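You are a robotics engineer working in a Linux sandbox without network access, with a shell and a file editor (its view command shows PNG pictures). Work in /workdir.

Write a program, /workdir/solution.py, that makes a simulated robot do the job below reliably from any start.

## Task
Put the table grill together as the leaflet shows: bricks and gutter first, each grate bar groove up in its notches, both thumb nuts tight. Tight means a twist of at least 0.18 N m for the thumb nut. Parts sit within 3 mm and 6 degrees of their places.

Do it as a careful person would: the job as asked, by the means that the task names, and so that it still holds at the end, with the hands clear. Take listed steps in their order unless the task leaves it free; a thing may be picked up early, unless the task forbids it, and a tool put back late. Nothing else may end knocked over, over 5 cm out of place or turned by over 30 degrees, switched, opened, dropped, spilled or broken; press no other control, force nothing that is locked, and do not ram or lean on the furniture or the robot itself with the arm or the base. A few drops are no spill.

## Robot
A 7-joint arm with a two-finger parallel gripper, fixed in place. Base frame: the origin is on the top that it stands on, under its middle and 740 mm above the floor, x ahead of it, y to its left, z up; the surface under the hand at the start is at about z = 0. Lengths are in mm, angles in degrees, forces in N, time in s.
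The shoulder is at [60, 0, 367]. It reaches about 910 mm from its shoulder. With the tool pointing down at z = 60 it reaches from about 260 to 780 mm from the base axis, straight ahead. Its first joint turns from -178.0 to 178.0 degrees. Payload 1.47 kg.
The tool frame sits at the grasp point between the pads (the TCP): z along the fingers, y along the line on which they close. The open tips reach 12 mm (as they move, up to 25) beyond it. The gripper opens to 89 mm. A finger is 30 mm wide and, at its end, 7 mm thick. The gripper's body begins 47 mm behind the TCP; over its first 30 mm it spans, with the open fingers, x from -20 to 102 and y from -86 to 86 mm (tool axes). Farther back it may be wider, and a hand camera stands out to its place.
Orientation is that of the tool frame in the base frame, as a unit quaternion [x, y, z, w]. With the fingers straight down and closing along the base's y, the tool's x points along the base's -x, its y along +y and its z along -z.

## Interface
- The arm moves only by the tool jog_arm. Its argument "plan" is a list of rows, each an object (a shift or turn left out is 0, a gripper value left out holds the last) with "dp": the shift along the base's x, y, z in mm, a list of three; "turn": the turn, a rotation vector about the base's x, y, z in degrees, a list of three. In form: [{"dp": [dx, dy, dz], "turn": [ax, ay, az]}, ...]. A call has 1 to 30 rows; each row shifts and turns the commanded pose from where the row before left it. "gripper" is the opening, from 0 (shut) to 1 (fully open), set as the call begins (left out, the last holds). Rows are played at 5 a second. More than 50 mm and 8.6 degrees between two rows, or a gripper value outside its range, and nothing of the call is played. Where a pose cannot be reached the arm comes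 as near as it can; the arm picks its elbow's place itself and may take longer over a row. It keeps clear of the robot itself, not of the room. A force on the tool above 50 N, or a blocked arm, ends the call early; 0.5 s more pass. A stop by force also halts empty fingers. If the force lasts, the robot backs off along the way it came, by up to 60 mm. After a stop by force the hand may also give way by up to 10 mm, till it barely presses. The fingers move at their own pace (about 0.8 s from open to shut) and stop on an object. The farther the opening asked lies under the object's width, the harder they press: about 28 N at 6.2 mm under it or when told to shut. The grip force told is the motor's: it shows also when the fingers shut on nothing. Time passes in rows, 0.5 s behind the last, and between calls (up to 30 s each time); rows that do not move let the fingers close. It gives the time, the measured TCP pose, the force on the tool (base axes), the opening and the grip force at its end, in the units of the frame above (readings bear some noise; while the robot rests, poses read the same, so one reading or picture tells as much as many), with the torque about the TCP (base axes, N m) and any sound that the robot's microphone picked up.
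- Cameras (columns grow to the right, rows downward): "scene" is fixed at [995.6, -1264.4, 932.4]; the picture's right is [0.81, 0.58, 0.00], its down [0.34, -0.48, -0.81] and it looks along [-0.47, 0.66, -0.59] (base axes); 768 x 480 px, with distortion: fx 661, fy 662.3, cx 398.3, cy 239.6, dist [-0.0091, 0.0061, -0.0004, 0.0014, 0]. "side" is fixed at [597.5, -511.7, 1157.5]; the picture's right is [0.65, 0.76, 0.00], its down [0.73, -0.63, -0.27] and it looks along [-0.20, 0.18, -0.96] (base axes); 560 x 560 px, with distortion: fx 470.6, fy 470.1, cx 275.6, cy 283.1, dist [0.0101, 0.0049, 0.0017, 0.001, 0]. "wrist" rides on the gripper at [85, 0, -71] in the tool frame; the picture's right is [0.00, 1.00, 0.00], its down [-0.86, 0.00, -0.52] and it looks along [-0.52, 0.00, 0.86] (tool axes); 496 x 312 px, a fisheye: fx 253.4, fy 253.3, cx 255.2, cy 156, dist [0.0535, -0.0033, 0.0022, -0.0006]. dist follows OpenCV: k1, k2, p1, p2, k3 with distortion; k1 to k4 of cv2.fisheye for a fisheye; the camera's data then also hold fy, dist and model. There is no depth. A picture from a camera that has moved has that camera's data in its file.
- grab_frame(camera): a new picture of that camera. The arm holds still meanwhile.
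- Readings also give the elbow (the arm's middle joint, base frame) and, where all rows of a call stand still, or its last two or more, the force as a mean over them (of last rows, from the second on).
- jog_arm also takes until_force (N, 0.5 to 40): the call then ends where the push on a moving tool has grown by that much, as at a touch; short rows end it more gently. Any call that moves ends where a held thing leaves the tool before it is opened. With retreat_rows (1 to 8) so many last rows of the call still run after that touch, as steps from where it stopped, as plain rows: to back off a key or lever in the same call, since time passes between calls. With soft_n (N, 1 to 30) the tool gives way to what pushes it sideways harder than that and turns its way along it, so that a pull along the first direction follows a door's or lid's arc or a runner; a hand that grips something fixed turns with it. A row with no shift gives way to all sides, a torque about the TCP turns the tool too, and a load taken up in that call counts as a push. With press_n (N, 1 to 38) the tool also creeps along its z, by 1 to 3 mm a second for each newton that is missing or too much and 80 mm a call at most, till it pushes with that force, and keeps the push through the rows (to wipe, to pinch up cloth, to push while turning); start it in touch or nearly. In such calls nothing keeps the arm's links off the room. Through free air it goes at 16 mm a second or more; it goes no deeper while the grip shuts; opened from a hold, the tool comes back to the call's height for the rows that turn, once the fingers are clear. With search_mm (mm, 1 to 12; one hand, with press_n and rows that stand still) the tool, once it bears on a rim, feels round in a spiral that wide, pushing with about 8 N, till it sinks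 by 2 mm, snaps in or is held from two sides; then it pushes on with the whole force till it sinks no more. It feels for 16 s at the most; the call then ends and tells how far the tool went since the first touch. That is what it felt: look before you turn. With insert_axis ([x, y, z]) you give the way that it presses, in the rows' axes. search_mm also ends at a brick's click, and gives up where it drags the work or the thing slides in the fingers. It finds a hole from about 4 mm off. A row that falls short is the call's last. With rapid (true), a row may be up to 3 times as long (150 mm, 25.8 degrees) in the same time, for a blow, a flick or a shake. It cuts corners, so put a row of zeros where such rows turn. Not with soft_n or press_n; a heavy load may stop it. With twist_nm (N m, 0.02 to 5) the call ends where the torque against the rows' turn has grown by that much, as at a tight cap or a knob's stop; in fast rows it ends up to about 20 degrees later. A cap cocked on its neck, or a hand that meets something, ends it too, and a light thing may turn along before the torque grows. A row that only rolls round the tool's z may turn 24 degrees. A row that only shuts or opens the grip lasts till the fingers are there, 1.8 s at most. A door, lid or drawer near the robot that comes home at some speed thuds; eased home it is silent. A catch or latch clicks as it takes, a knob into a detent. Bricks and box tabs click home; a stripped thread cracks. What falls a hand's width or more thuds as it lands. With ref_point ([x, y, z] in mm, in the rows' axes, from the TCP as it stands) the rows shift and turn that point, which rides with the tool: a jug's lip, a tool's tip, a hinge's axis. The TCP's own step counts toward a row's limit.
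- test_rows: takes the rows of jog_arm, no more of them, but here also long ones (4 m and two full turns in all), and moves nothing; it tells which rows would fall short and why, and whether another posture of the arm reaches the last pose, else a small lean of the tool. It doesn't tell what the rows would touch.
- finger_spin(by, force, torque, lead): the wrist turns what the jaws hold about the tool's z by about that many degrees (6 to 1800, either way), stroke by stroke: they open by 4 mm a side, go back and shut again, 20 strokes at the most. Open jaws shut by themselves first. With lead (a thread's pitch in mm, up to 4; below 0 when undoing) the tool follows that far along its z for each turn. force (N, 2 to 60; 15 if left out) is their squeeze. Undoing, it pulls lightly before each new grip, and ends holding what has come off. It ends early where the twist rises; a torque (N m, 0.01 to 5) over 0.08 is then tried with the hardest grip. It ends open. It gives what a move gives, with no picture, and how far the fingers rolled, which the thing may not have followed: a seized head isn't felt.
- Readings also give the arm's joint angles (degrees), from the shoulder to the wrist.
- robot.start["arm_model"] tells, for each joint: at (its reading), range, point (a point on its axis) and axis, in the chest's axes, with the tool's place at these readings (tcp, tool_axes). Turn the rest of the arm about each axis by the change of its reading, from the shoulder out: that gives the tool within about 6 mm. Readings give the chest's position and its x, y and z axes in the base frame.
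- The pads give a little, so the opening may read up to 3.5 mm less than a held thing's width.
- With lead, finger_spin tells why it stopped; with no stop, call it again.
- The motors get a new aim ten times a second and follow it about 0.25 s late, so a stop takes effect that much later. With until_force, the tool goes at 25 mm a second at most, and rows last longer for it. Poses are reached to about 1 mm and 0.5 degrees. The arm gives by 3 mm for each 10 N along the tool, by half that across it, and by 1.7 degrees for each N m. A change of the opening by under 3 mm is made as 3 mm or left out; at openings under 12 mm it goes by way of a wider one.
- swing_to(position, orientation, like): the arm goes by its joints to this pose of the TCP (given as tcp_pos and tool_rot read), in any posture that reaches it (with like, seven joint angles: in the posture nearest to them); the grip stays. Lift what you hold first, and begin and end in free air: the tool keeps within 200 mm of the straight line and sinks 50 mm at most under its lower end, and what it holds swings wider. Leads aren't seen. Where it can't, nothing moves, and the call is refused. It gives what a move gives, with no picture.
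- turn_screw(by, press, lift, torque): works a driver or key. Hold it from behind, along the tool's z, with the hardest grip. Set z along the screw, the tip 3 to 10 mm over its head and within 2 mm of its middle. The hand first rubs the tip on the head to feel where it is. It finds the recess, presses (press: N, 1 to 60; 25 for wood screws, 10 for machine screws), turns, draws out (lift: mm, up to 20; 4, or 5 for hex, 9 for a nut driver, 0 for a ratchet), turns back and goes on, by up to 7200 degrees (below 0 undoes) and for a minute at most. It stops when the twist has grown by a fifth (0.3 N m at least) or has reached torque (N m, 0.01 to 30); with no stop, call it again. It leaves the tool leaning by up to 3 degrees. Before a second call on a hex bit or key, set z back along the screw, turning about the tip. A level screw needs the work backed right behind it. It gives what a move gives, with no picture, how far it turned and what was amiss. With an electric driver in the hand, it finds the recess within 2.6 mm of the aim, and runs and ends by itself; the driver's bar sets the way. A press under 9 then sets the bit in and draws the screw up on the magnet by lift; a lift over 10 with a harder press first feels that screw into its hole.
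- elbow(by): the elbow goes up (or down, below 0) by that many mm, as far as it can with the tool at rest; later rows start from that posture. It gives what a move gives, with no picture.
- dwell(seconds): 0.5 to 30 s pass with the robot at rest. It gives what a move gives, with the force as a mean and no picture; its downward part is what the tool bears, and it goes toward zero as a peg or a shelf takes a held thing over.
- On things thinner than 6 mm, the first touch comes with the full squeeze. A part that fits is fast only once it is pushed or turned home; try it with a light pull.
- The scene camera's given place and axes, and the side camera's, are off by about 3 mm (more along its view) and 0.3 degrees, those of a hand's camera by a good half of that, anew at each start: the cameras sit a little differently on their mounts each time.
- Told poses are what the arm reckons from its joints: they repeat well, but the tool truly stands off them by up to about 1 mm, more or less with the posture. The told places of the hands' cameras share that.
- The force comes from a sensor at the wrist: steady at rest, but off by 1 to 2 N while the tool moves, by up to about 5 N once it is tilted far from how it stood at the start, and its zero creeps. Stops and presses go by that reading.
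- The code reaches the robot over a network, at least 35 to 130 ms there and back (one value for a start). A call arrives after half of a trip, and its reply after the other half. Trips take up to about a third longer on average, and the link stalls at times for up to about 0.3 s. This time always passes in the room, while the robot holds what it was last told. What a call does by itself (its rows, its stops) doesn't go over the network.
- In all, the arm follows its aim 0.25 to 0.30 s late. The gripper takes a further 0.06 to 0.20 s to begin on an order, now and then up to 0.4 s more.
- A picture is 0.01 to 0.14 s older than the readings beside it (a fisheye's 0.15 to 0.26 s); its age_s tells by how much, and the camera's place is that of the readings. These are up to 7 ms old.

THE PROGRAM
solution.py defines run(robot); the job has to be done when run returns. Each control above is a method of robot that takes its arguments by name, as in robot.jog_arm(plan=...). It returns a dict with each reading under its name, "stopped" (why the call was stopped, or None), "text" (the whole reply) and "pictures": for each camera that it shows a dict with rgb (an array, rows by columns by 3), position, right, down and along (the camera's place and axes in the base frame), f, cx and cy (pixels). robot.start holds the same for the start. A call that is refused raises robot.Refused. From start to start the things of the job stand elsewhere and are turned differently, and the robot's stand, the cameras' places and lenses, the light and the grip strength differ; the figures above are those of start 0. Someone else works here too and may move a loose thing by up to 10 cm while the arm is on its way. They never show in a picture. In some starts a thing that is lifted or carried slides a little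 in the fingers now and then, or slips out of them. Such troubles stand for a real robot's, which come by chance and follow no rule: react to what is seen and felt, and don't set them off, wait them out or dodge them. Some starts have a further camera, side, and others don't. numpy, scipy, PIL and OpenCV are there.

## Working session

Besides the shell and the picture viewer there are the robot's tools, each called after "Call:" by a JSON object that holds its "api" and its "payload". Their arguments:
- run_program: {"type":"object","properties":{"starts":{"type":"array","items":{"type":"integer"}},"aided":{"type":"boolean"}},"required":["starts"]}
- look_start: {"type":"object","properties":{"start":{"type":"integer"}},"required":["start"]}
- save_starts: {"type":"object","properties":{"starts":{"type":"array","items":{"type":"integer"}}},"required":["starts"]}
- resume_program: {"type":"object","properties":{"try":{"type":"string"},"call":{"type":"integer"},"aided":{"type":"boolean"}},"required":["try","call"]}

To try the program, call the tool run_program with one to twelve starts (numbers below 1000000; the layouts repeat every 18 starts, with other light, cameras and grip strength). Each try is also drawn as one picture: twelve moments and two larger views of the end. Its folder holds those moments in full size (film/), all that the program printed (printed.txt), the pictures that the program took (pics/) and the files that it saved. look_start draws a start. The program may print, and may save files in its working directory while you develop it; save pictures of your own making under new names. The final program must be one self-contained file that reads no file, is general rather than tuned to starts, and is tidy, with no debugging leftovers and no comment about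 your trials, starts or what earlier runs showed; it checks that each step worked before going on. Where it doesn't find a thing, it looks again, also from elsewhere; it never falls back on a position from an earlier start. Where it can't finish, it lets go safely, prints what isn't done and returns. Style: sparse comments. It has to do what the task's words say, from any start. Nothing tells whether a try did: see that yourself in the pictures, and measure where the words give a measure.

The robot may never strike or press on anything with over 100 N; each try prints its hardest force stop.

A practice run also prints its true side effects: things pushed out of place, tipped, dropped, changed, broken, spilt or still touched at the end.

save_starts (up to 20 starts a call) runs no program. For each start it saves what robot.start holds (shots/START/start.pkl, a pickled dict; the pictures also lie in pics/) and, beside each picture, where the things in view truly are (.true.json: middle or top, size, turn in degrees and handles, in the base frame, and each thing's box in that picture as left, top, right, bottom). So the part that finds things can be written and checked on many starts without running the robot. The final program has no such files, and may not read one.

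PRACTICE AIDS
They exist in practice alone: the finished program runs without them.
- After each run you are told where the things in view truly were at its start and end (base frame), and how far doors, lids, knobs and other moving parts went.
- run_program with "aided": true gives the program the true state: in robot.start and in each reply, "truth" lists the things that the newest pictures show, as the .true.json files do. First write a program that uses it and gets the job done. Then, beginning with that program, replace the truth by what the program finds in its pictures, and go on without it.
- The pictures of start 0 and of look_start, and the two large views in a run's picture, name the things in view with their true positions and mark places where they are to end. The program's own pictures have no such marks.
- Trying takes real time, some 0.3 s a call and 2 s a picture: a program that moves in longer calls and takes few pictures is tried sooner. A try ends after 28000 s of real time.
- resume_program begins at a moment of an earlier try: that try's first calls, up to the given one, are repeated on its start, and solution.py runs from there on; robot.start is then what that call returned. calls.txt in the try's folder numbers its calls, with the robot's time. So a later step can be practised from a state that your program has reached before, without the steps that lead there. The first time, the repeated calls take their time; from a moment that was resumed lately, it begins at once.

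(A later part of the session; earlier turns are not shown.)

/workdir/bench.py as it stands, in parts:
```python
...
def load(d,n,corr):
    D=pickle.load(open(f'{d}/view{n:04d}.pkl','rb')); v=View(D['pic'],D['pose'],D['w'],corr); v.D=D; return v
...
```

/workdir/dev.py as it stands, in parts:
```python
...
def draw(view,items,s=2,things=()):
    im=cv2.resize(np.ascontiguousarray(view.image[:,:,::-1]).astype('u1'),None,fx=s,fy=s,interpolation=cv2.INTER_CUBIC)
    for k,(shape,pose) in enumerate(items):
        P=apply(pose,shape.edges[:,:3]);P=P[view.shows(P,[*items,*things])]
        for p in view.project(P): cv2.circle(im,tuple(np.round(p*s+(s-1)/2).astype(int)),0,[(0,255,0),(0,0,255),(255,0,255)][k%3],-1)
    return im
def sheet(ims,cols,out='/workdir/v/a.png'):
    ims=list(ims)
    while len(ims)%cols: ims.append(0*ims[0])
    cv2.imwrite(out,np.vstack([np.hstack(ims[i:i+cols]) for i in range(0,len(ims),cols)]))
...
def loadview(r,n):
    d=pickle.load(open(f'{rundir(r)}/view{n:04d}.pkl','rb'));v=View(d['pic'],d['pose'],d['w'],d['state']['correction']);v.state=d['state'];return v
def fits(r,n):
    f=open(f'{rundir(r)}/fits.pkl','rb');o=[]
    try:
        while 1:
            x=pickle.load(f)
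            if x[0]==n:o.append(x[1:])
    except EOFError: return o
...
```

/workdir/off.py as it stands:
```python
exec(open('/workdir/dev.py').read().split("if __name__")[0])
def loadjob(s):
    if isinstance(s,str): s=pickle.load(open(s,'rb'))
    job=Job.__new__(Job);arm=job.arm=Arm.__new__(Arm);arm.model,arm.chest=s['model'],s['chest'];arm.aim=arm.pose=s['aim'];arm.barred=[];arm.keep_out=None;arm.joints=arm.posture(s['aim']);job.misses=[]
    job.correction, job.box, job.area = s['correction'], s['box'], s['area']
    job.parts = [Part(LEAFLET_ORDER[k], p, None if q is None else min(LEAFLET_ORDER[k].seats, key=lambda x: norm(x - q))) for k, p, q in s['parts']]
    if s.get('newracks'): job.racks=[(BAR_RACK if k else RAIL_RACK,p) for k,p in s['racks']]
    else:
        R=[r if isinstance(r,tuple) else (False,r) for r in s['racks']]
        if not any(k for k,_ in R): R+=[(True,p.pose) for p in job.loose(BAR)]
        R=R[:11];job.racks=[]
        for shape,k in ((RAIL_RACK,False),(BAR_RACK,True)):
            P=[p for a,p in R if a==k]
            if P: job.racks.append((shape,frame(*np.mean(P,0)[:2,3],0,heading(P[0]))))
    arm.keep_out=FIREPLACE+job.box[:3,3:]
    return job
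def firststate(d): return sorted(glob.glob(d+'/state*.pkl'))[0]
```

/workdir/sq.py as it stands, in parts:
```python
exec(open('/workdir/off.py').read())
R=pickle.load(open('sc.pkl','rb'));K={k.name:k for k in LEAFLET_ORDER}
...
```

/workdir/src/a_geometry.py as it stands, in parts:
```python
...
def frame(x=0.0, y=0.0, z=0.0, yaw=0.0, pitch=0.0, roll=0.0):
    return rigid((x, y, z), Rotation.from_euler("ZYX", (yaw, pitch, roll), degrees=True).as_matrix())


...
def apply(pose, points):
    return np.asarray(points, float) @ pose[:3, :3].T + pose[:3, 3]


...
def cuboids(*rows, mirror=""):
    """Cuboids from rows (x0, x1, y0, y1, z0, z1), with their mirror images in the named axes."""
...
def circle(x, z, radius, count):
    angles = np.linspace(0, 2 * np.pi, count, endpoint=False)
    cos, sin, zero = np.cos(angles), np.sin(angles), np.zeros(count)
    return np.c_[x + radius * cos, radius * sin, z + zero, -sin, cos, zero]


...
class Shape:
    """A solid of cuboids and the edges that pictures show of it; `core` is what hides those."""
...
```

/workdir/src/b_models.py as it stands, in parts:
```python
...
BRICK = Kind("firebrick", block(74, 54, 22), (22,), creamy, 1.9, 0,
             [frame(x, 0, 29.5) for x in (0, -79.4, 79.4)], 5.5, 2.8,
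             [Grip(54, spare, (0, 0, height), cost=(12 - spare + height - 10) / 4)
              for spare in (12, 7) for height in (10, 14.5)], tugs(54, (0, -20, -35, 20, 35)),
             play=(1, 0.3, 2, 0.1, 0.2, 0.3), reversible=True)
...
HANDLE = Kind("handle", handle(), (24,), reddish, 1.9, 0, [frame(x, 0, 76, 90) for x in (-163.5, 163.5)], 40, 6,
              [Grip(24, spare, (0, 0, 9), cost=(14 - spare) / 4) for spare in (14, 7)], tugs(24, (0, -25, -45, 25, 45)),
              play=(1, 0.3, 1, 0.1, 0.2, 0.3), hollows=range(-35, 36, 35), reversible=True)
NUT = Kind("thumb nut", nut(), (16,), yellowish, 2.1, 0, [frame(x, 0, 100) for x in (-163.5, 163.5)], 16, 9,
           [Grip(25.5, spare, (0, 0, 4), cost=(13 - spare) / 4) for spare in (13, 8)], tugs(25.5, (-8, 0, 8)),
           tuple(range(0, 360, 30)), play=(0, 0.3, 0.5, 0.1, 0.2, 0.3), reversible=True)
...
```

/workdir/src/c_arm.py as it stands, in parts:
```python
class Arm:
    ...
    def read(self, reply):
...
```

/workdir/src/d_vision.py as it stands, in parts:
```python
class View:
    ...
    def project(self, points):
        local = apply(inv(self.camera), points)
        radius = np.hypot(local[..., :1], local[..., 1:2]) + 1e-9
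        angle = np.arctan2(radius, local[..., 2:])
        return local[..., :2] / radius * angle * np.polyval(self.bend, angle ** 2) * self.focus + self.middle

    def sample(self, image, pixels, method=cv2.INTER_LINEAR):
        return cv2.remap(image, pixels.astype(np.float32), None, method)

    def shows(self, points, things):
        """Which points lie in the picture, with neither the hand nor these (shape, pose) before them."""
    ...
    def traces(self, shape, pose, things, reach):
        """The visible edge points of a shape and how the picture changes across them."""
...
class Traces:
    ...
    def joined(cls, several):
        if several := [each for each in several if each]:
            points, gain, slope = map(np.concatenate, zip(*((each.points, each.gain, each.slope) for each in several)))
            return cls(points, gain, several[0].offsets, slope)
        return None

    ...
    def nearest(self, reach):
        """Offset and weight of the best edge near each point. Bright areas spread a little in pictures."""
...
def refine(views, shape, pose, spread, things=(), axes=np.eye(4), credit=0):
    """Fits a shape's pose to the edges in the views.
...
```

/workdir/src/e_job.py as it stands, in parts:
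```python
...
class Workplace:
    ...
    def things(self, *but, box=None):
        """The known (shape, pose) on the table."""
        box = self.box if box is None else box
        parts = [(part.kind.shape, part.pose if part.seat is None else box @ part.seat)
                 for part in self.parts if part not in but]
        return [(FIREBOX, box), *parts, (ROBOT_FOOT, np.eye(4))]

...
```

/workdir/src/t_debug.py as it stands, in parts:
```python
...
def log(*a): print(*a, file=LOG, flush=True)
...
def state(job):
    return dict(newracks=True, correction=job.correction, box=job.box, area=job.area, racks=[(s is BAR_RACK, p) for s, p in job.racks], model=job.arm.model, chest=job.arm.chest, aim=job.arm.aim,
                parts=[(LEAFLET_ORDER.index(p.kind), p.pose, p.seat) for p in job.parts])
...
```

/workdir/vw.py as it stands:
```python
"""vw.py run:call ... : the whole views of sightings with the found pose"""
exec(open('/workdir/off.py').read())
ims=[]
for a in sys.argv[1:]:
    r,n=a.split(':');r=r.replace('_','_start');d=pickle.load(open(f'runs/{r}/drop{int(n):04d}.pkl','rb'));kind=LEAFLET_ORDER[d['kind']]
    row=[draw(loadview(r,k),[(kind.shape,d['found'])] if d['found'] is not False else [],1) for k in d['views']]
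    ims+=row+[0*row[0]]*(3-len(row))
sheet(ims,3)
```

```bash
cd /workdir && python dr.py 039
```

```text
039_start54
  ok  <F0.18> 274:bar S(454,-558,19,t84) S T T S(455,-336,13,t0)
  ok  <F0.11> 380:bar S(411,-607,20,t1)
  ok  <F0.90> 497:bar S(303,-226,91,t175) S T S(475,-319,8,t90) S T S(462,-290,8,t90) T T S(451,-336,13,t0)
  ok  <F0.52> 669:bar S(379,-474,61,t115) S T T S(450,-336,8,t90) T T S(453,-332,13,t0)
039_start55
  ok  <F0.54> 190:bar S(352,-523,26,t12) T S(474,-337,13,t0)
  ok  <F0.40> 290:bar S(378,-551,18,t101) S T S(474,-338,10,t99) T S(480,-337,8,t90) T T S(473,-337,13,t0)
  ok  <F0.00> 453:bar S(315,-639,19,t0)
  ok  <F0.57> 527:bar S(321,-470,82,t100) S T S(478,-471,9,t100) T S(478,-339,8,t90) <slip> S
  ok  <F0.15> 685:bar S(215,-597,19,t97) T S(470,-426,8,t90) <slip> S T S(469,-337,8,t90) <slip> S D S <slip> REF REF S S T T S(473,-334,13,t0)
  ok  <F0.80> 1033:handle S(350,-409,112,t1) T S(473,-337,12,t0)
  ok  <F0.68> 1109:handle S(373,-105,12,t0) T S(472,-292,12,t0)
  ok  <F0.70> 1185:nut s*3 REF REF S(358,-408,108,t0) s*8
039_start56
  ok  <F0.53> 251:bar S(324,-489,23,t168) T S(430,-394,8,t180) T T S(442,-304,13,t0)
  ok  <F0.95> 560:bar S(268,-297,95,t39) T S(446,-260,13,t0)
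  ok  <F0.44> 637:bar S(325,-491,53,t30) S T S(446,-260,13,t0)
  ok  <F0.94> 731:bar S(274,-236,93,t100) T S(482,-345,8,t76) S T S(446,-302,8,t90) T T S(445,-243,13,t0)? S
  ok  <F0.66> 961:bar S(324,-345,107,t87) T S(446,-261,13,t0)
  ok  <slip> 1149:handle S(490,-112,12,t0) <F0.00> 1172:handle S
  ok  <F0.00> 1219:handle S(446,93,12,t0)
  ok  <F1.00> 1266:nut s s S(256,-477,108,t0) s*3 S s s REF REF s s
039_start57
  ok  <F0.44> 210:bar S(468,-590,8,t90) S T S(434,-345,8,t90) T T S(426,-386,13,t0)
  XX  <F0.55> 359:bar S(292,-515,8,t90) S S S S S S S S  it cannot be taken up
  ok  <F0.12> 511:bar S(293,-667,20,t1)
  ok  <F0.49> 557:bar S(317,-530,53,t30) S T S(422,-435,13,t0)
  XX  <F0.66> 667:bar s*9 S(43,-120,64,t22)? S(46,-77,27,t137)? s*6 no grate bar was found
  ok  <F0.00> 892:handle S(494,-212,12,t0)
  ok  <F0.11> 939:handle S(442,-41,12,t90) T T S(430,-346,12,t0)
039_start58
  ok  <F0.10> 232:bar S(480,-615,20,t1) T S(499,-298,13,t0)
  ok  <slip> 508:bar S(383,-611,19,t1)
  ok  <F0.25> 600:bar S(383,-504,19,t100) S D S T S(499,-343,8,t90) T t S(456,-26,62,t83) S T T S(500,-297,13,t0)
  ok  <F0.80> 832:handle S(377,-414,112,t0) T S(499,-298,12,t0)
  ok  <F0.07> 921:handle S(504,-15,12,t0)
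039_start59
  ok  <slip> 82:firebrick S(493,-362,11,t0) S
  ok  <F1.00> 232:bar S(225,-618,36,t15)? s S(403,-323,62,t44)? s s S S(228,-620,34,t23)? t s S S s s S S
  ok  <slip> 445:bar S(397,-638,19,t11) T S(497,-305,13,t0) <F0.65> 497:bar s s S(415,-284,60,t99)? s*3 S s*6
  ok  <F0.47> 870:bar S(327,-519,8,t90) S L! T S(484,-388,47,t95) S D S T <slip> S(491,-326,13,t0)
  ok  <slip> 1182:bar S(223,-630,20,t5)
  XX  1234:bar s*8 no grate bar was found
  ok  <F0.00> 1382:handle S(543,-119,12,t90) <slip> S S T T S(498,-304,12,t0)
  ok  <F0.00> 1507:handle S(517,52,12,t0)
  XX  <slip> 1552:nut S(585,-103,8,t0) S  nut did not get tight
  XX  <F0.13> 1653:nut S(486,-111,8,t0) S  nut did not get tight
failed, ok [5, 37]
```

```bash
cd /workdir && awk '/^FELL 1552/,/^DONE/' runs/039_start59/log.txt | grep -v "jog_arm\|search\|swing_to" | cut -c1-230 | head -50; ls runs/039_start59/film | tail -3; ls runs/039_start59/pics | tail -3
```

```text
FELL 1552 thumb nut from [ 540. -232.  156.]
  LOOK 1556 aim error [0.06 0.26 0.01 0.25 0.08 0.16]
  LOOK 1559 aim error [-0.06  0.27 -0.69 -0.03 -0.04 -0.24]
  LOOK 1562 aim error [-0.4  -0.13  0.31 -0.03 -0.04 -0.24]
  refine thumb nut share 0.84 change [0.95 2.49 0.   0.   0.   0.  ] at [ 585.12 -103.43    0.  ] 0.00
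  refine thumb nut share 0.88 change [-0.35 -0.07  0.   -0.   -0.   -0.  ] at [583.82 -98.     0.  ] -0.00
  refine thumb nut share 0.76 change [ 0.44  0.07 -0.   -0.    0.   -0.  ] at [ 584.61 -101.85   -0.  ] -0.00
SIGHT thumb nut True [1556, 1559, 1562] [ 585.1 -103.4    8. ] h 0 tilt 0 y_z 0.00 true None
  LOOK 1566 aim error [-0.38 -0.59  0.   -0.03 -0.13 -0.24]
  LOOK 1569 aim error [-0.11  0.35  0.24  0.1   0.06 -0.02]
  LOOK 1572 aim error [-0.37 -0.17 -0.11 -0.2   0.19 -0.27]
  refine thumb nut share 0.69 change [0.17 0.05 0.   0.   0.   0.  ] at [ 585.3  -101.39    0.  ] 0.00
  refine thumb nut share 0.68 change [-0.42  0.22  0.   -0.   -0.   -0.  ] at [584.7  -97.21   0.  ] -0.00
  refine thumb nut share 0.86 change [-0.48  0.99 -0.   -0.   -0.   -0.  ] at [584.64 -98.45  -0.  ] -0.00
SIGHT thumb nut True [1566, 1569, 1572] [584.7 -97.2   8. ] h -0 tilt 0 y_z 0.00 true None
SETTLED True False
  plan thumb nut grip 0 take psi 60 give psi -5
  LOOK 1576 aim error [-0.2   0.21 -0.17  0.    0.    0.  ]
  refine thumb nut share 0.77 change [-0.53  0.61  0.   -0.   -0.    0.  ] at [585.91 -97.37   0.  ] 60.00
  LOOK 1579 aim error [-1.21 -0.43  0.23 -0.1  -0.06  0.  ]
  refine thumb nut share 0.60 change [ 0.26 -0.04 -0.    0.    0.   -0.  ] at [586.08 -97.16  -0.  ] 60.00
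  THERE thumb nut True
  HELD True
  LOOK 1586 aim error [-0.15  0.02 -0.58 -0.01 -0.2   0.05]
  refine thumb nut share 0.26 change [ 0.   -0.03  0.69 -0.    0.02  0.  ] at [ 274.87 -473.78  160.21] -5.27
  INHAND thumb nut 0 lifted
  refine box share 0.63 change [ 0.03  0.22  0.   -0.    0.   -0.04] at [ 289.92 -310.97   -0.01] 84.64
  TRY uvz [-0.04  0.3  15.04] rot [-0.1   0.    0.09] F [-0.81  0.03 -0.9 ] M [-0.06 -0.13  0.08]
  TRY uvz [-0.05  0.4  15.24] rot [-0.1   0.    0.09] F [-0.8  -0.07 -1.  ] M [-0.04 -0.12  0.07]
  TRY uvz [-0.59 -0.25 15.04] rot [-0.1   0.    0.09] F [-0.9  -0.08 -0.9 ] M [-0.05 -0.15  0.07]
  TRY uvz [ 0.11 -1.29 14.54] rot [-0.21 -0.    0.09] F [-0.82 -0.88 -0.7 ] M [-0.08 -0.14  0.07]
  TRY uvz [-0.37  0.67 15.24] rot [-0.1   0.    0.09] F [-0.89 -0.18 -0.8 ] M [-0.03 -0.13  0.07]
  TRY uvz [-0.13 -0.91 14.94] rot [-0.21 -0.    0.09] F [-1.04 -0.7  -1.5 ] M [-0.07 -0.16  0.07]
  TRY uvz [ 0.6  -0.04 14.94] rot [-0.1   0.    0.09] F [-0.78 -0.27 -0.6 ] M [-0.03 -0.12  0.07]
  TRY uvz [-0.25  0.38 14.74] rot [-0.1   0.    0.09] F [-1.09 -0.2  -0.9 ] M [-0.05 -0.14  0.06]
  TRY uvz [ 0.24 -1.58 14.24] rot [-0.1   0.    0.09] F [-1.26 -0.52 -1.9 ] M [-0.04 -0.14  0.07]
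  TRY uvz [ 0.07  1.32 15.04] rot [-0.1   0.    0.09] F [-1.06 -0.5  -1.1 ] M [ 0.01 -0.15  0.07]
  TRY uvz [-1.23 -0.91 14.84] rot [-0.1   0.   -0.37] F [-0.98 -0.29 -0.8 ] M [-0.02 -0.15  0.07]
  TRY uvz [ 0.87 -0.82 15.04] rot [-0.21 -0.    0.09] F [-1.18 -0.31 -1.  ] M [-0.03 -0.16  0.08]
  TRY uvz [-0.48  0.76 14.84] rot [-0.1   0.    0.55] F [-0.98 -0.29 -0.8 ] M [-0.01 -0.17  0.06]
  TRY uvz [-0.34 -1.83 -0.66] rot [-0.1   0.    0.09] F [-0.79 -0.17 -0.8 ] M [-0.04 -0.13  0.07]
  LOWER True 14
    TEXT None
    #1628 t=2916.8 finger_spin 0 {'by': 900, 'torque': 0.26, 'lead': 1} p=[275.0, -473.1, 129.0] w=39.2/0.1 F=[0.2, -0.8, -1.2] M=[0.13, -0.03, 0.07]  fingers rolled=900.0 strokes=6
    TEXT None
    #1630 t=2978.6 finger_spin 0 {'by': 900, 'torque': 0.26, 'lead': 1} p=[274.3, -472.9, 130.0] w=38.4/0.1 F=[-0.1, -0.8, -1.2] M=[0.13, -0.07, 0.09]  fingers rolled=900.0 strokes=6
    TEXT None
    #1632 t=3040.6 finger_spin 0 {'by': 900, 'torque': 0.26, 'lead': 1} p=[274.7, -473.3, 130.1] w=38.4/0.1 F=[0.1, -0.7, -1.0] M=[0.12, -0.04, 0.09]  fingers rolled=900.0 strokes=6
    TEXT None
    #1634 t=3102.3 finger_spin 0 {'by': 900, 'torque': 0.26, 'lead': 1} p=[274.5, -474.0, 131.5] w=38.4/0.1 F=[0.1, -0.6, -1.1] M=[0.1, -0.05, 0.08]  fingers rolled=900.0 strokes=6
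09_2917s.png
10_3394s.png
11_3584s.png
950_wrist.png
955_wrist.json
955_wrist.png
```

View /workdir/runs/039_start59/film.png

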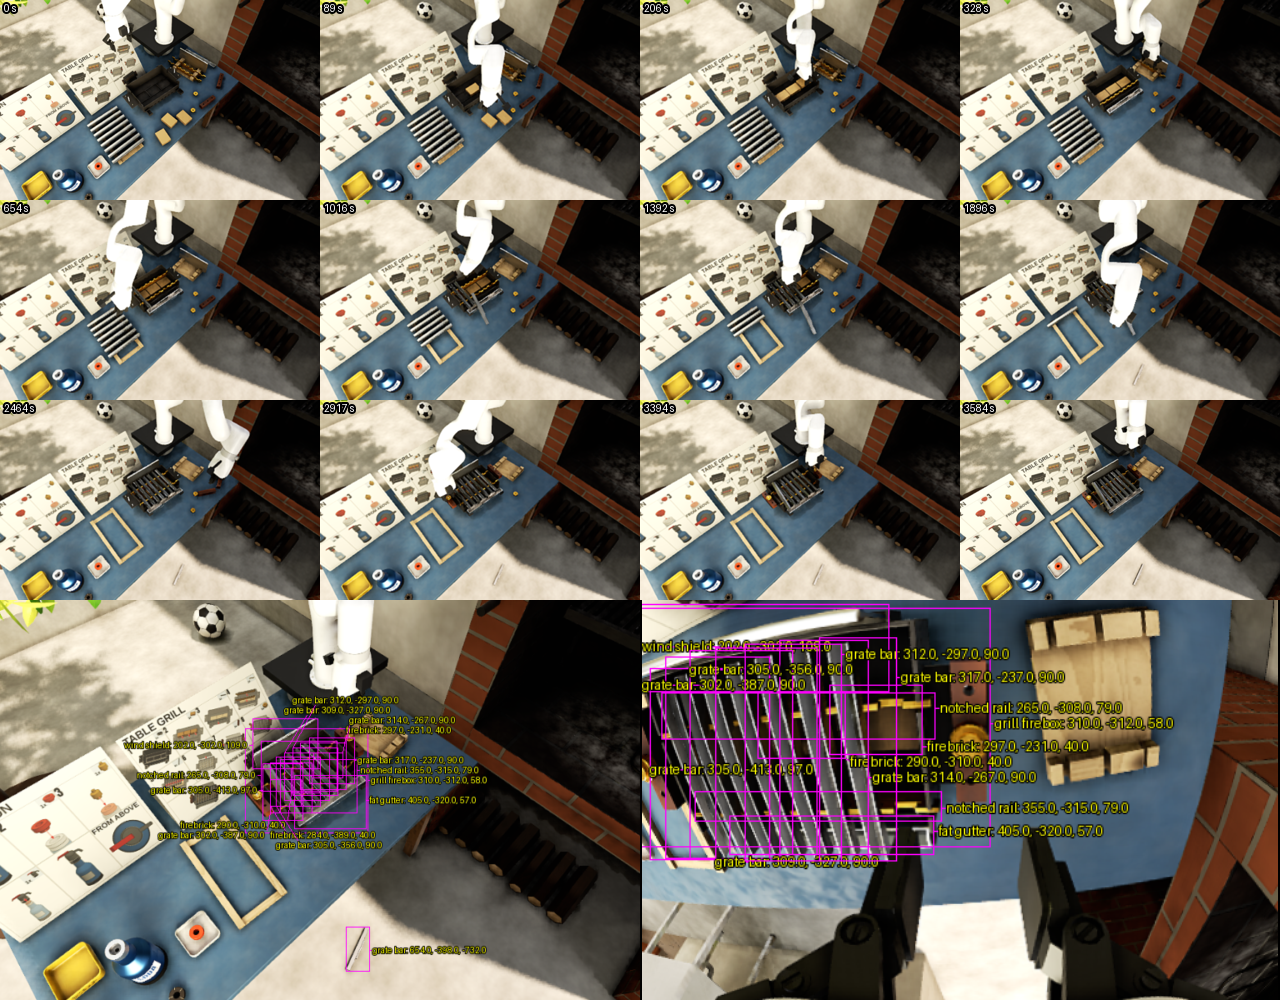

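```bash
cd /workdir && for r in 54 55 56 57 58 59; do echo $r; awk '/INHAND thumb/{p=1} p&&/TRY/{t=$0} p&&/LOWER/{print t,$0} p&&/finger_spin/{match($0,/p=\[[^]]*\]/);printf "%s ",substr($0,RSTART,RLENGTH)} /^DONE thumb/{print;p=0}' runs/039_start$r/log.txt | sed 's/rot.*\]  //' | cut -c1-200; done; cat > t.py <<'E'
exec(open('/workdir/off.py').read())
ims=[]
def crop(r,n,pose):
    v=loadview(r,n);c=v.project(apply(pose,[(0,0,10)]))[0].round().astype(int);im=cv2.copyMakeBorder((255*(v.image/255)**(1/0.7)).astype(np.uint8),40,40,40,40,0)[c[1]+5:c[1]+75,c[0]+5:c[0]+75]
    return cv2.putText(cv2.resize(im,None,fx=3.5,fy=3.5,interpolation=cv2.INTER_CUBIC),f'{r[-2:]}:{n}',(3,14),0,.5,(255,255,255))
for r in ('039_start59','039_start58','039_start55'):
    F=[];f=open(f'runs/{r}/fits.pkl','rb')
    while True:
        try: F.append(pickle.load(f))
        except EOFError: break
    L=open(f'runs/{r}/log.txt').read().split('\n');n=None
    for l in L:
        if l.startswith('  LOOK'): n=int(l.split()[1])
        if l.startswith('  THERE thumb'): ims.append(crop(r,n,[x for x in F if x[0]==n][0][3]));ims.append(crop(r,n-3,[x for x in F if x[0]==n][0][3]))
sheet(ims[:18],6)
E
rm -f v/a.png; python t.py
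```

```text
54
  TRY uvz [-0.23  0.19  8.21]  LOWER True 1
p=[238.0, -458.4, 136.9] p=[238.1, -458.9, 135.0] p=[237.2, -458.5, 134.4] DONE thumb nut call 1317 real 2593
  TRY uvz [-0.27 -0.14  6.71]  LOWER True 1
p=[268.5, -133.9, 132.1] p=[268.7, -134.2, 127.8] p=[267.6, -133.1, 126.8] DONE thumb nut call 1342 real 2897
55
  TRY uvz [ 0.69 -0.5   6.98]  LOWER True 4
p=[272.5, -486.5, 133.8] p=[272.2, -486.1, 132.9] p=[271.7, -486.2, 132.9] DONE thumb nut call 1343 real 2884
DONE thumb nut GAVEUP 1376 Trouble: no thumb nut was found
56
  TRY uvz [ 0.32 -0.16  6.53]  LOWER True 1
p=[219.9, -471.4, 132.0] p=[220.1, -471.4, 130.0] p=[220.0, -472.2, 128.5] DONE thumb nut call 1406 real 2906
DONE thumb nut GAVEUP 1439 Trouble: no thumb nut was found
57
  TRY uvz [ 0.21 -0.34  6.66]  LOWER True 1
p=[212.4, -518.7, 134.0] p=[212.0, -518.9, 132.0] p=[211.9, -518.7, 131.1] DONE thumb nut call 1046 real 2557
  TRY uvz [-0.43  0.52  6.52]  LOWER True 3
p=[234.2, -192.6, 133.1] p=[234.3, -192.9, 130.6] p=[233.5, -194.8, 129.9] DONE thumb nut call 1076 real 2883
58
  TRY uvz [-0.04  0.31  6.1 ]  LOWER True 1
p=[307.9, -457.9, 133.4] p=[307.6, -458.2, 131.9] p=[306.7, -458.1, 132.7] DONE thumb nut call 980 real 2151
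  TRY uvz [-0.25 -0.25  6.68]  LOWER True 1
p=[279.9, -133.2, 133.5] p=[280.4, -133.0, 130.2] p=[280.3, -133.0, 130.0] DONE thumb nut call 1005 real 2427
59
  TRY uvz [-0.34 -1.83 -0.66]  LOWER True 14
p=[275.0, -473.1, 129.0] p=[274.3, -472.9, 130.0] p=[274.7, -473.3, 130.1] p=[274.5, -474.0, 131.5] p=[272.9, -473.8, 133.5] DONE thumb nut GAVEUP 1637 Trouble: a thumb nut did not get tight
  TRY uvz [-0.37 -1.71 -1.1 ]  LOWER True 11
p=[304.2, -147.7, 128.5] p=[303.7, -149.1, 127.1] p=[305.2, -148.5, 127.2] p=[303.5, -148.5, 128.0] p=[303.8, -148.7, 127.7] DONE thumb nut GAVEUP 1728 Trouble: a thumb nut did not get tight
```

View /workdir/v/a.png

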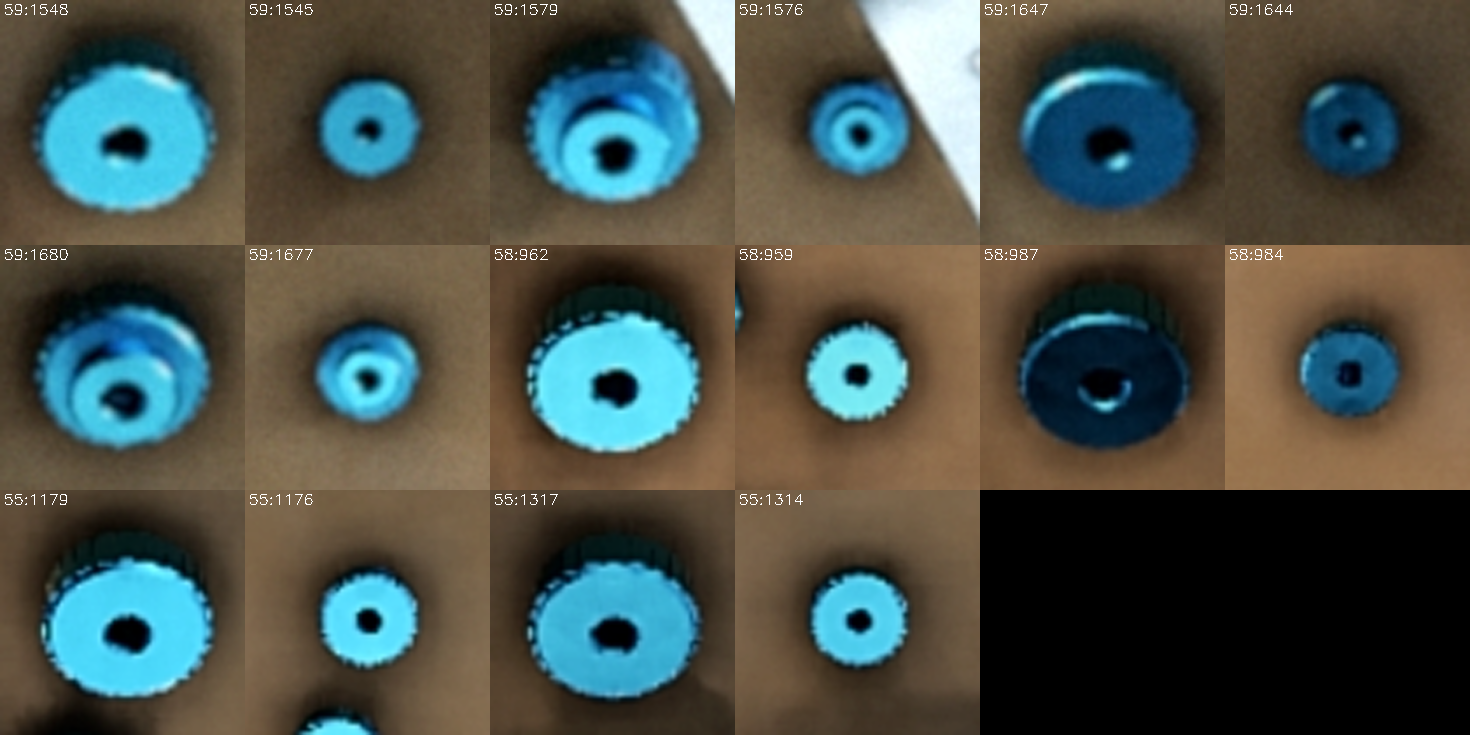

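```bash
cd /workdir && grep -h "^SIGHT thumb" runs/039_start55/log.txt | head -5 | cut -c1-100; grep -h "^SIGHT thumb" runs/039_start56/log.txt | head -4 | cut -c1-100; a=$(grep -h "^SIGHT thumb" runs/039_start55/log.txt | head -1 | sed 's/.*, \([0-9]*\)\] \[.*/\1/'); b=$(grep -h "^SIGHT thumb" runs/039_start56/log.txt | head -1 | sed 's/.*, \([0-9]*\)\] \[.*/\1/'); rm -f v/a.png; python vw.py 039_55:$a 039_56:$b; cat dev.py | head -30
```

```text
SIGHT thumb nut False [1189, 1192, 1195] [ 359.2 -417.   168.3] h 10 tilt 0 y_z 0.01 true None
SIGHT thumb nut False [1199, 1202, 1205] [ 489.2 -417.   168.3] h 10 tilt 0 y_z 0.01 true None
SIGHT thumb nut False [1209, 1212, 1215] [ 424.2 -304.4  168.3] h 10 tilt 0 y_z 0.01 true None
SIGHT thumb nut True [1219, 1227, 1230] [ 358.4 -407.9  108. ] h 0 tilt 0 y_z -0.00 true None
SIGHT thumb nut False [1234, 1237, 1240] [ 358.4 -407.9  108. ] h 0 tilt 0 y_z -0.00 true None
SIGHT thumb nut False [1270, 1273, 1276] [ 220.3 -472.3  169.8] h 175 tilt 0 y_z 0.00 true None
SIGHT thumb nut False [1280, 1283, 1286] [ 350.3 -472.3  169.8] h 175 tilt 0 y_z 0.00 true None
SIGHT thumb nut True [1290, 1293, 1296] [ 255.5 -476.7  108. ] h 0 tilt 0 y_z -0.00 true None
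SIGHT thumb nut False [1300, 1303, 1306] [ 255.5 -476.7  108. ] h 0 tilt 0 y_z -0.00 true None
import pickle,glob,json,time,sys
SCORES=[]
for f in sorted(glob.glob('/workdir/src/[a-g]_*.py')): exec(compile(open(f).read().replace('        best[(np.abs(apply','        SCORES.append(best.max()); best[(np.abs(apply'),f,'exec'))
np.set_printoptions(precision=2,suppress=True,linewidth=200)
def survey(s,corr=np.eye(4)):
    return {d['name']:View(d['pic'],d['pose'],d['w'],corr) for d in pickle.load(open(glob.glob(f'/workdir/runs/00[89]_start{s}/survey.pkl')[0],'rb'))}
def truth(s):
    T={}
    for c in('scene','side'):
        try: t=json.load(open(f'/workdir/shots/{s}/pics/000_{c}.true.json'))['things']
        except FileNotFoundError: continue
        for x in t: T[(x['name'],tuple(x['centre']))]=x['yaw']
    return T
def xyy(p): return np.r_[p[:3,3],heading(p)]
def draw(view,items,s=2,things=()):
    im=cv2.resize(np.ascontiguousarray(view.image[:,:,::-1]).astype('u1'),None,fx=s,fy=s,interpolation=cv2.INTER_CUBIC)
    for k,(shape,pose) in enumerate(items):
        P=apply(pose,shape.edges[:,:3]);P=P[view.shows(P,[*items,*things])]
        for p in view.project(P): cv2.circle(im,tuple(np.round(p*s+(s-1)/2).astype(int)),0,[(0,255,0),(0,0,255),(255,0,255)][k%3],-1)
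    return im
def sheet(ims,cols,out='/workdir/v/a.png'):
    ims=list(ims)
    while len(ims)%cols: ims.append(0*ims[0])
    cv2.imwrite(out,np.vstack([np.hstack(ims[i:i+cols]) for i in range(0,len(ims),cols)]))
def rundir(r): return r if r.startswith('/') else (glob.glob(f'/workdir/runs/{r}') or glob.glob(f'/workdir/runs/{r}*'))[0]
def loadview(r,n):
    d=pickle.load(open(f'{rundir(r)}/view{n:04d}.pkl','rb'));v=View(d['pic'],d['pose'],d['w'],d['state']['correction']);v.state=d['state'];return v
def fits(r,n):
    f=open(f'{rundir(r)}/fits.pkl','rb');o=[]
    try:
```

View /workdir/v/a.png

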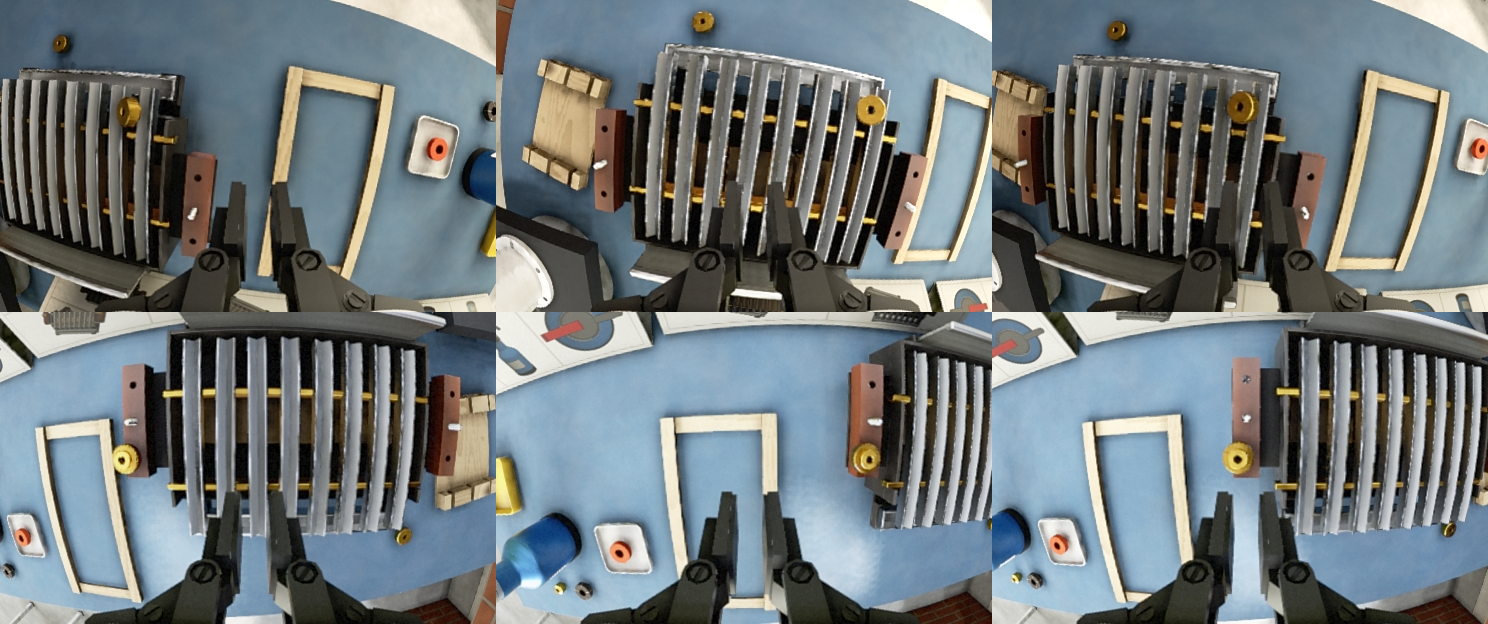

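```bash
cd /workdir && cat > t.py <<'E'
exec(open('/workdir/off.py').read())
r='039_start59';ims=[]
def model(rh,zd,hole=3.3):
    core=cuboids((-12.2,12.2,-4,4,zd,16),(-4,4,-12.2,12.2,zd,16),(-9,9,-9,9,zd,16),(-5,5,-5,5,0,zd))
    return Shape(core,np.vstack([circle(0,16,13,32),circle(0,16,hole,12),circle(0,zd,13,32),circle(0,0,rh,20),circle(0,0,hole,12)]))
for ns,xy in (((1576,1579),None),((1677,1680),None)):
    V=[loadview(r,n) for n in ns];p=fits(r,ns[1])[0][-1] if 0 else None
    f=open(f'runs/{r}/fits.pkl','rb')
    while True:
        x=pickle.load(f)
        if x[0]==ns[1]: break
    p=frame(*x[3][:2,3],16,0,0,180);best=[]
    for rh in (6.5,7,7.5,8,8.5):
        row=[]
        for zd in (4,5,6,7,8):
            S=model(rh,zd);q,_=refine(V,S,p,(3,3,0,0,0,0));q,_=refine(V,S,q,(3,3,0,0,0,0))
            T=Traces.joined(v.traces(S,q,(),1.2) for v in V);o,w=T.nearest(1.2);c=np.mean(np.sqrt(w)*np.exp(-o**2));row.append(c);best.append((c,rh,zd,q))
        print(rh,np.array(row))
    c,rh,zd,q=max(best,key=lambda b:b[0]);print(rh,zd)
    for v in V:
        im=draw(v,[(model(rh,zd),q)],5);c=(v.project(q[:3,3])*5).astype(int);ims.append(im[c[1]-170:c[1]+170,c[0]-170:c[0]+170])
sheet(ims,4)
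E
rm -f v/a.png; python t.py; cat runs/0[23]*/log.txt | awk '/INHAND thumb/{p=1} p&&/TRY/{t=$0} p&&/LOWER True/{print t;p=0}' | sed 's/.*uvz \[\([^]]*\)\].*/\1/' | awk '{print $3}' | sort -n | tr '\n' ' '
```

```text
6.5 [0.54 0.52 0.46 0.46 0.43]
7 [0.59 0.55 0.5  0.5  0.47]
7.5 [0.65 0.61 0.55 0.54 0.51]
8 [0.69 0.64 0.59 0.56 0.54]
8.5 [0.65 0.63 0.58 0.55 0.52]
8 4
6.5 [0.52 0.49 0.46 0.44 0.42]
7 [0.56 0.49 0.49 0.47 0.46]
7.5 [0.63 0.55 0.51 0.52 0.5 ]
8 [0.67 0.6  0.55 0.56 0.53]
8.5 [0.63 0.57 0.54 0.53 0.52]
8 4
-1.1 -0.66 -0.54 -0.42 -0.1 0.19 0.23 0.23 0.25 0.28 0.43 0.45 0.58 0.6 0.62 0.65 2.31 2.68 5.65 5.71 5.86 5.88 6.04 6.04 6.06 6.06 6.08 6.1 6.14 6.2 6.26 6.28 6.4 6.41 6.43 6.47 6.49 6.5 6.52 6.53 6.62 6.66 6.66 6.68 6.71 6.81 6.87 6.97 6.97 6.98 7.2 8.21 
```

View /workdir/v/a.png

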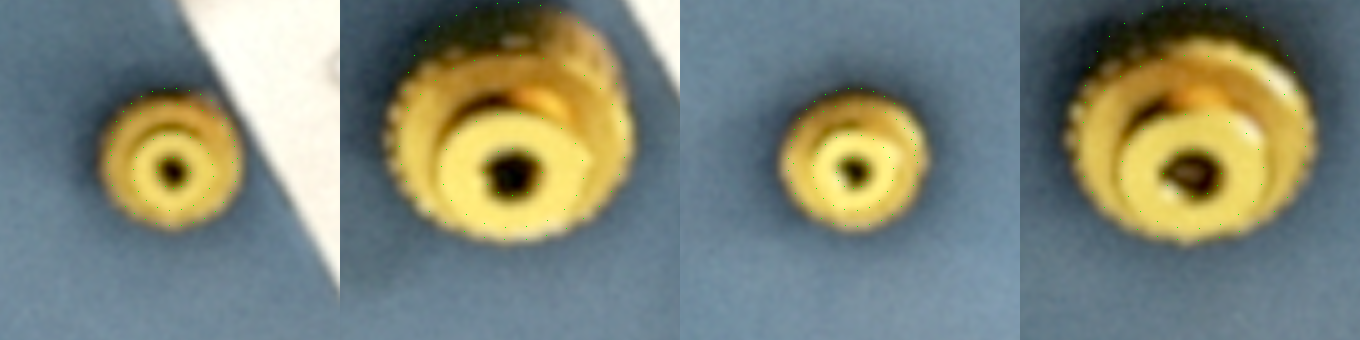

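```bash
cd /workdir && for f in runs/0[23]*/log.txt; do awk -v f=${f:5:11} '/INHAND thumb/{p=1} p&&/TRY/{t=$0} p&&/LOWER True/{print f,t;p=0}' $f; done | sed 's/TRY uvz \[\([^]]*\)\].*/\1/' | awk '$4<5{printf "%s %s; ", $1,$4}'; cat > t.py <<'E'
exec(open('/workdir/off.py').read())
out=[]
for d in sorted(glob.glob('runs/039*'))+sorted(glob.glob('runs/025*'))+sorted(glob.glob('runs/038*')):
    job=loadjob(firststate(d));vals={}
    for n in range(15,40,3):
        try: v=loadview(d.split('/')[-1],n)
        except Exception: continue
        if v.state['area'] is not None: continue
        for p in job.parts:
            pts={NUT:[(8,0,16),(-8,0,16),(0,8,16),(0,-8,16)],BRICK:[(0,0,22)],HANDLE:[(17,0,24)]}.get(p.kind)
            if pts:
                P=apply(p.pose,pts);P=P[v.shows(P,[])]
                if len(P): c=v.sample(v.image,v.project(P)[None])[0]+1;vals.setdefault(p.kind.name[-3:],[]).extend((c[:,1]-c[:,2])/(c[:,1]+c[:,2]))
        P=apply(job.racks[1][1],[(65,0,12),(0,138,8),(0,-138,8)]) if len(job.racks)>1 else np.zeros((0,3));P=P[v.shows(P,job.things())] if len(P) else P
        if len(P): c=v.sample(v.image,v.project(P)[None])[0]+1;vals.setdefault('wood',[]).extend((c[:,1]-c[:,2])/(c[:,1]+c[:,2]))
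    print(d[-2:],*[f'{k} {np.percentile(x,[15,50]).round(2) if k=="nut" else np.round(np.median(x),2)}' for k,x in sorted(vals.items())],end=' | ')
E
python t.py
```

```text
025_start35 -0.42; 026_start22 0.6; 026_start22 0.45; 027_start23 0.28; 027_start23 0.25; 027_start23 0.65; 027_start23 0.19; 027_start23 0.62; 027_start23 -0.54; 027_start23 0.23; 027_start29 0.43; 027_start29 0.58; 027_start29 -0.1; 027_start29 2.68; 027_start29 2.31; 027_start29 0.23; 039_start59 -0.66; 039_start59 -1.1; 54 dle 0.12999999523162842 ick 0.09000000357627869 nut [0.19 0.25] wood 0.17000000178813934 | 55 dle 0.14000000059604645 ick 0.12999999523162842 nut [0.24 0.28] wood 0.23999999463558197 | 56 dle 0.11999999731779099 ick 0.09000000357627869 nut [0.25 0.29] wood 0.18000000715255737 | 57 dle 0.10999999940395355 ick 0.07000000029802322 nut [0.14 0.23] wood 0.12999999523162842 | 58 dle 0.10000000149011612 ick 0.09000000357627869 nut [0.2  0.23] wood 0.14000000059604645 | 59 dle 0.1899999976158142 ick 0.17000000178813934 nut [0.3  0.37] wood 0.20999999344348907 | 30 dle 0.33000001311302185 ick 0.10999999940395355 nut [0.26 0.3 ] wood 0.2199999988079071 | 31 dle 0.14000000059604645 ick 0.14000000059604645 nut [0.31 0.36] wood 0.11999999731779099 | 32 dle 0.17000000178813934 ick 0.10999999940395355 nut [0.22 0.28] wood 0.17000000178813934 | 33 dle 0.2199999988079071 ick 0.15000000596046448 nut [0.31 0.37] wood 0.20000000298023224 | 34 dle 0.14000000059604645 ick 0.10000000149011612 nut [0.23 0.28] wood 0.10999999940395355 | 35 dle 0.15000000596046448 ick 0.12999999523162842 nut [0.28 0.33] wood 0.15000000596046448 | 36 dle 0.10000000149011612 ick 0.10000000149011612 nut [0.22 0.24] wood 0.10999999940395355 | 37 dle 0.15000000596046448 ick 0.1599999964237213 nut [0.3  0.32] wood -0.029999999329447746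 | 38 dle 0.14000000059604645 ick 0.11999999731779099 nut [0.27 0.35] wood 0.1899999976158142 | 39 dle 0.11999999731779099 ick 0.12999999523162842 nut [0.27 0.32] wood 0.17000000178813934 | 40 dle 0.27000001072883606 ick 0.1599999964237213 nut [0.33 0.37] wood 0.15000000596046448 | 41 dle 0.11999999731779099 ick 0.10999999940395355 nut [0.2  0.28] wood 0.12999999523162842 | 48 dle 0.18000000715255737 ick 0.09000000357627869 nut [0.2  0.24] wood 0.1599999964237213 | 49 dle 0.1899999976158142 ick 0.10999999940395355 nut [0.24 0.3 ] wood 0.20999999344348907 | 50 dle 0.14000000059604645 ick 0.09000000357627869 nut [0.21 0.27] wood 0.11999999731779099 | 51 dle 0.3199999928474426 ick 0.17000000178813934 nut [0.35 0.4 ] wood 0.20000000298023224 | 52 dle 0.1899999976158142 ick 0.11999999731779099 nut [0.25 0.31] wood 0.17000000178813934 | 53 dle 0.1599999964237213 ick 0.14000000059604645 nut [0.29 0.34] wood 0.17000000178813934 | 
```

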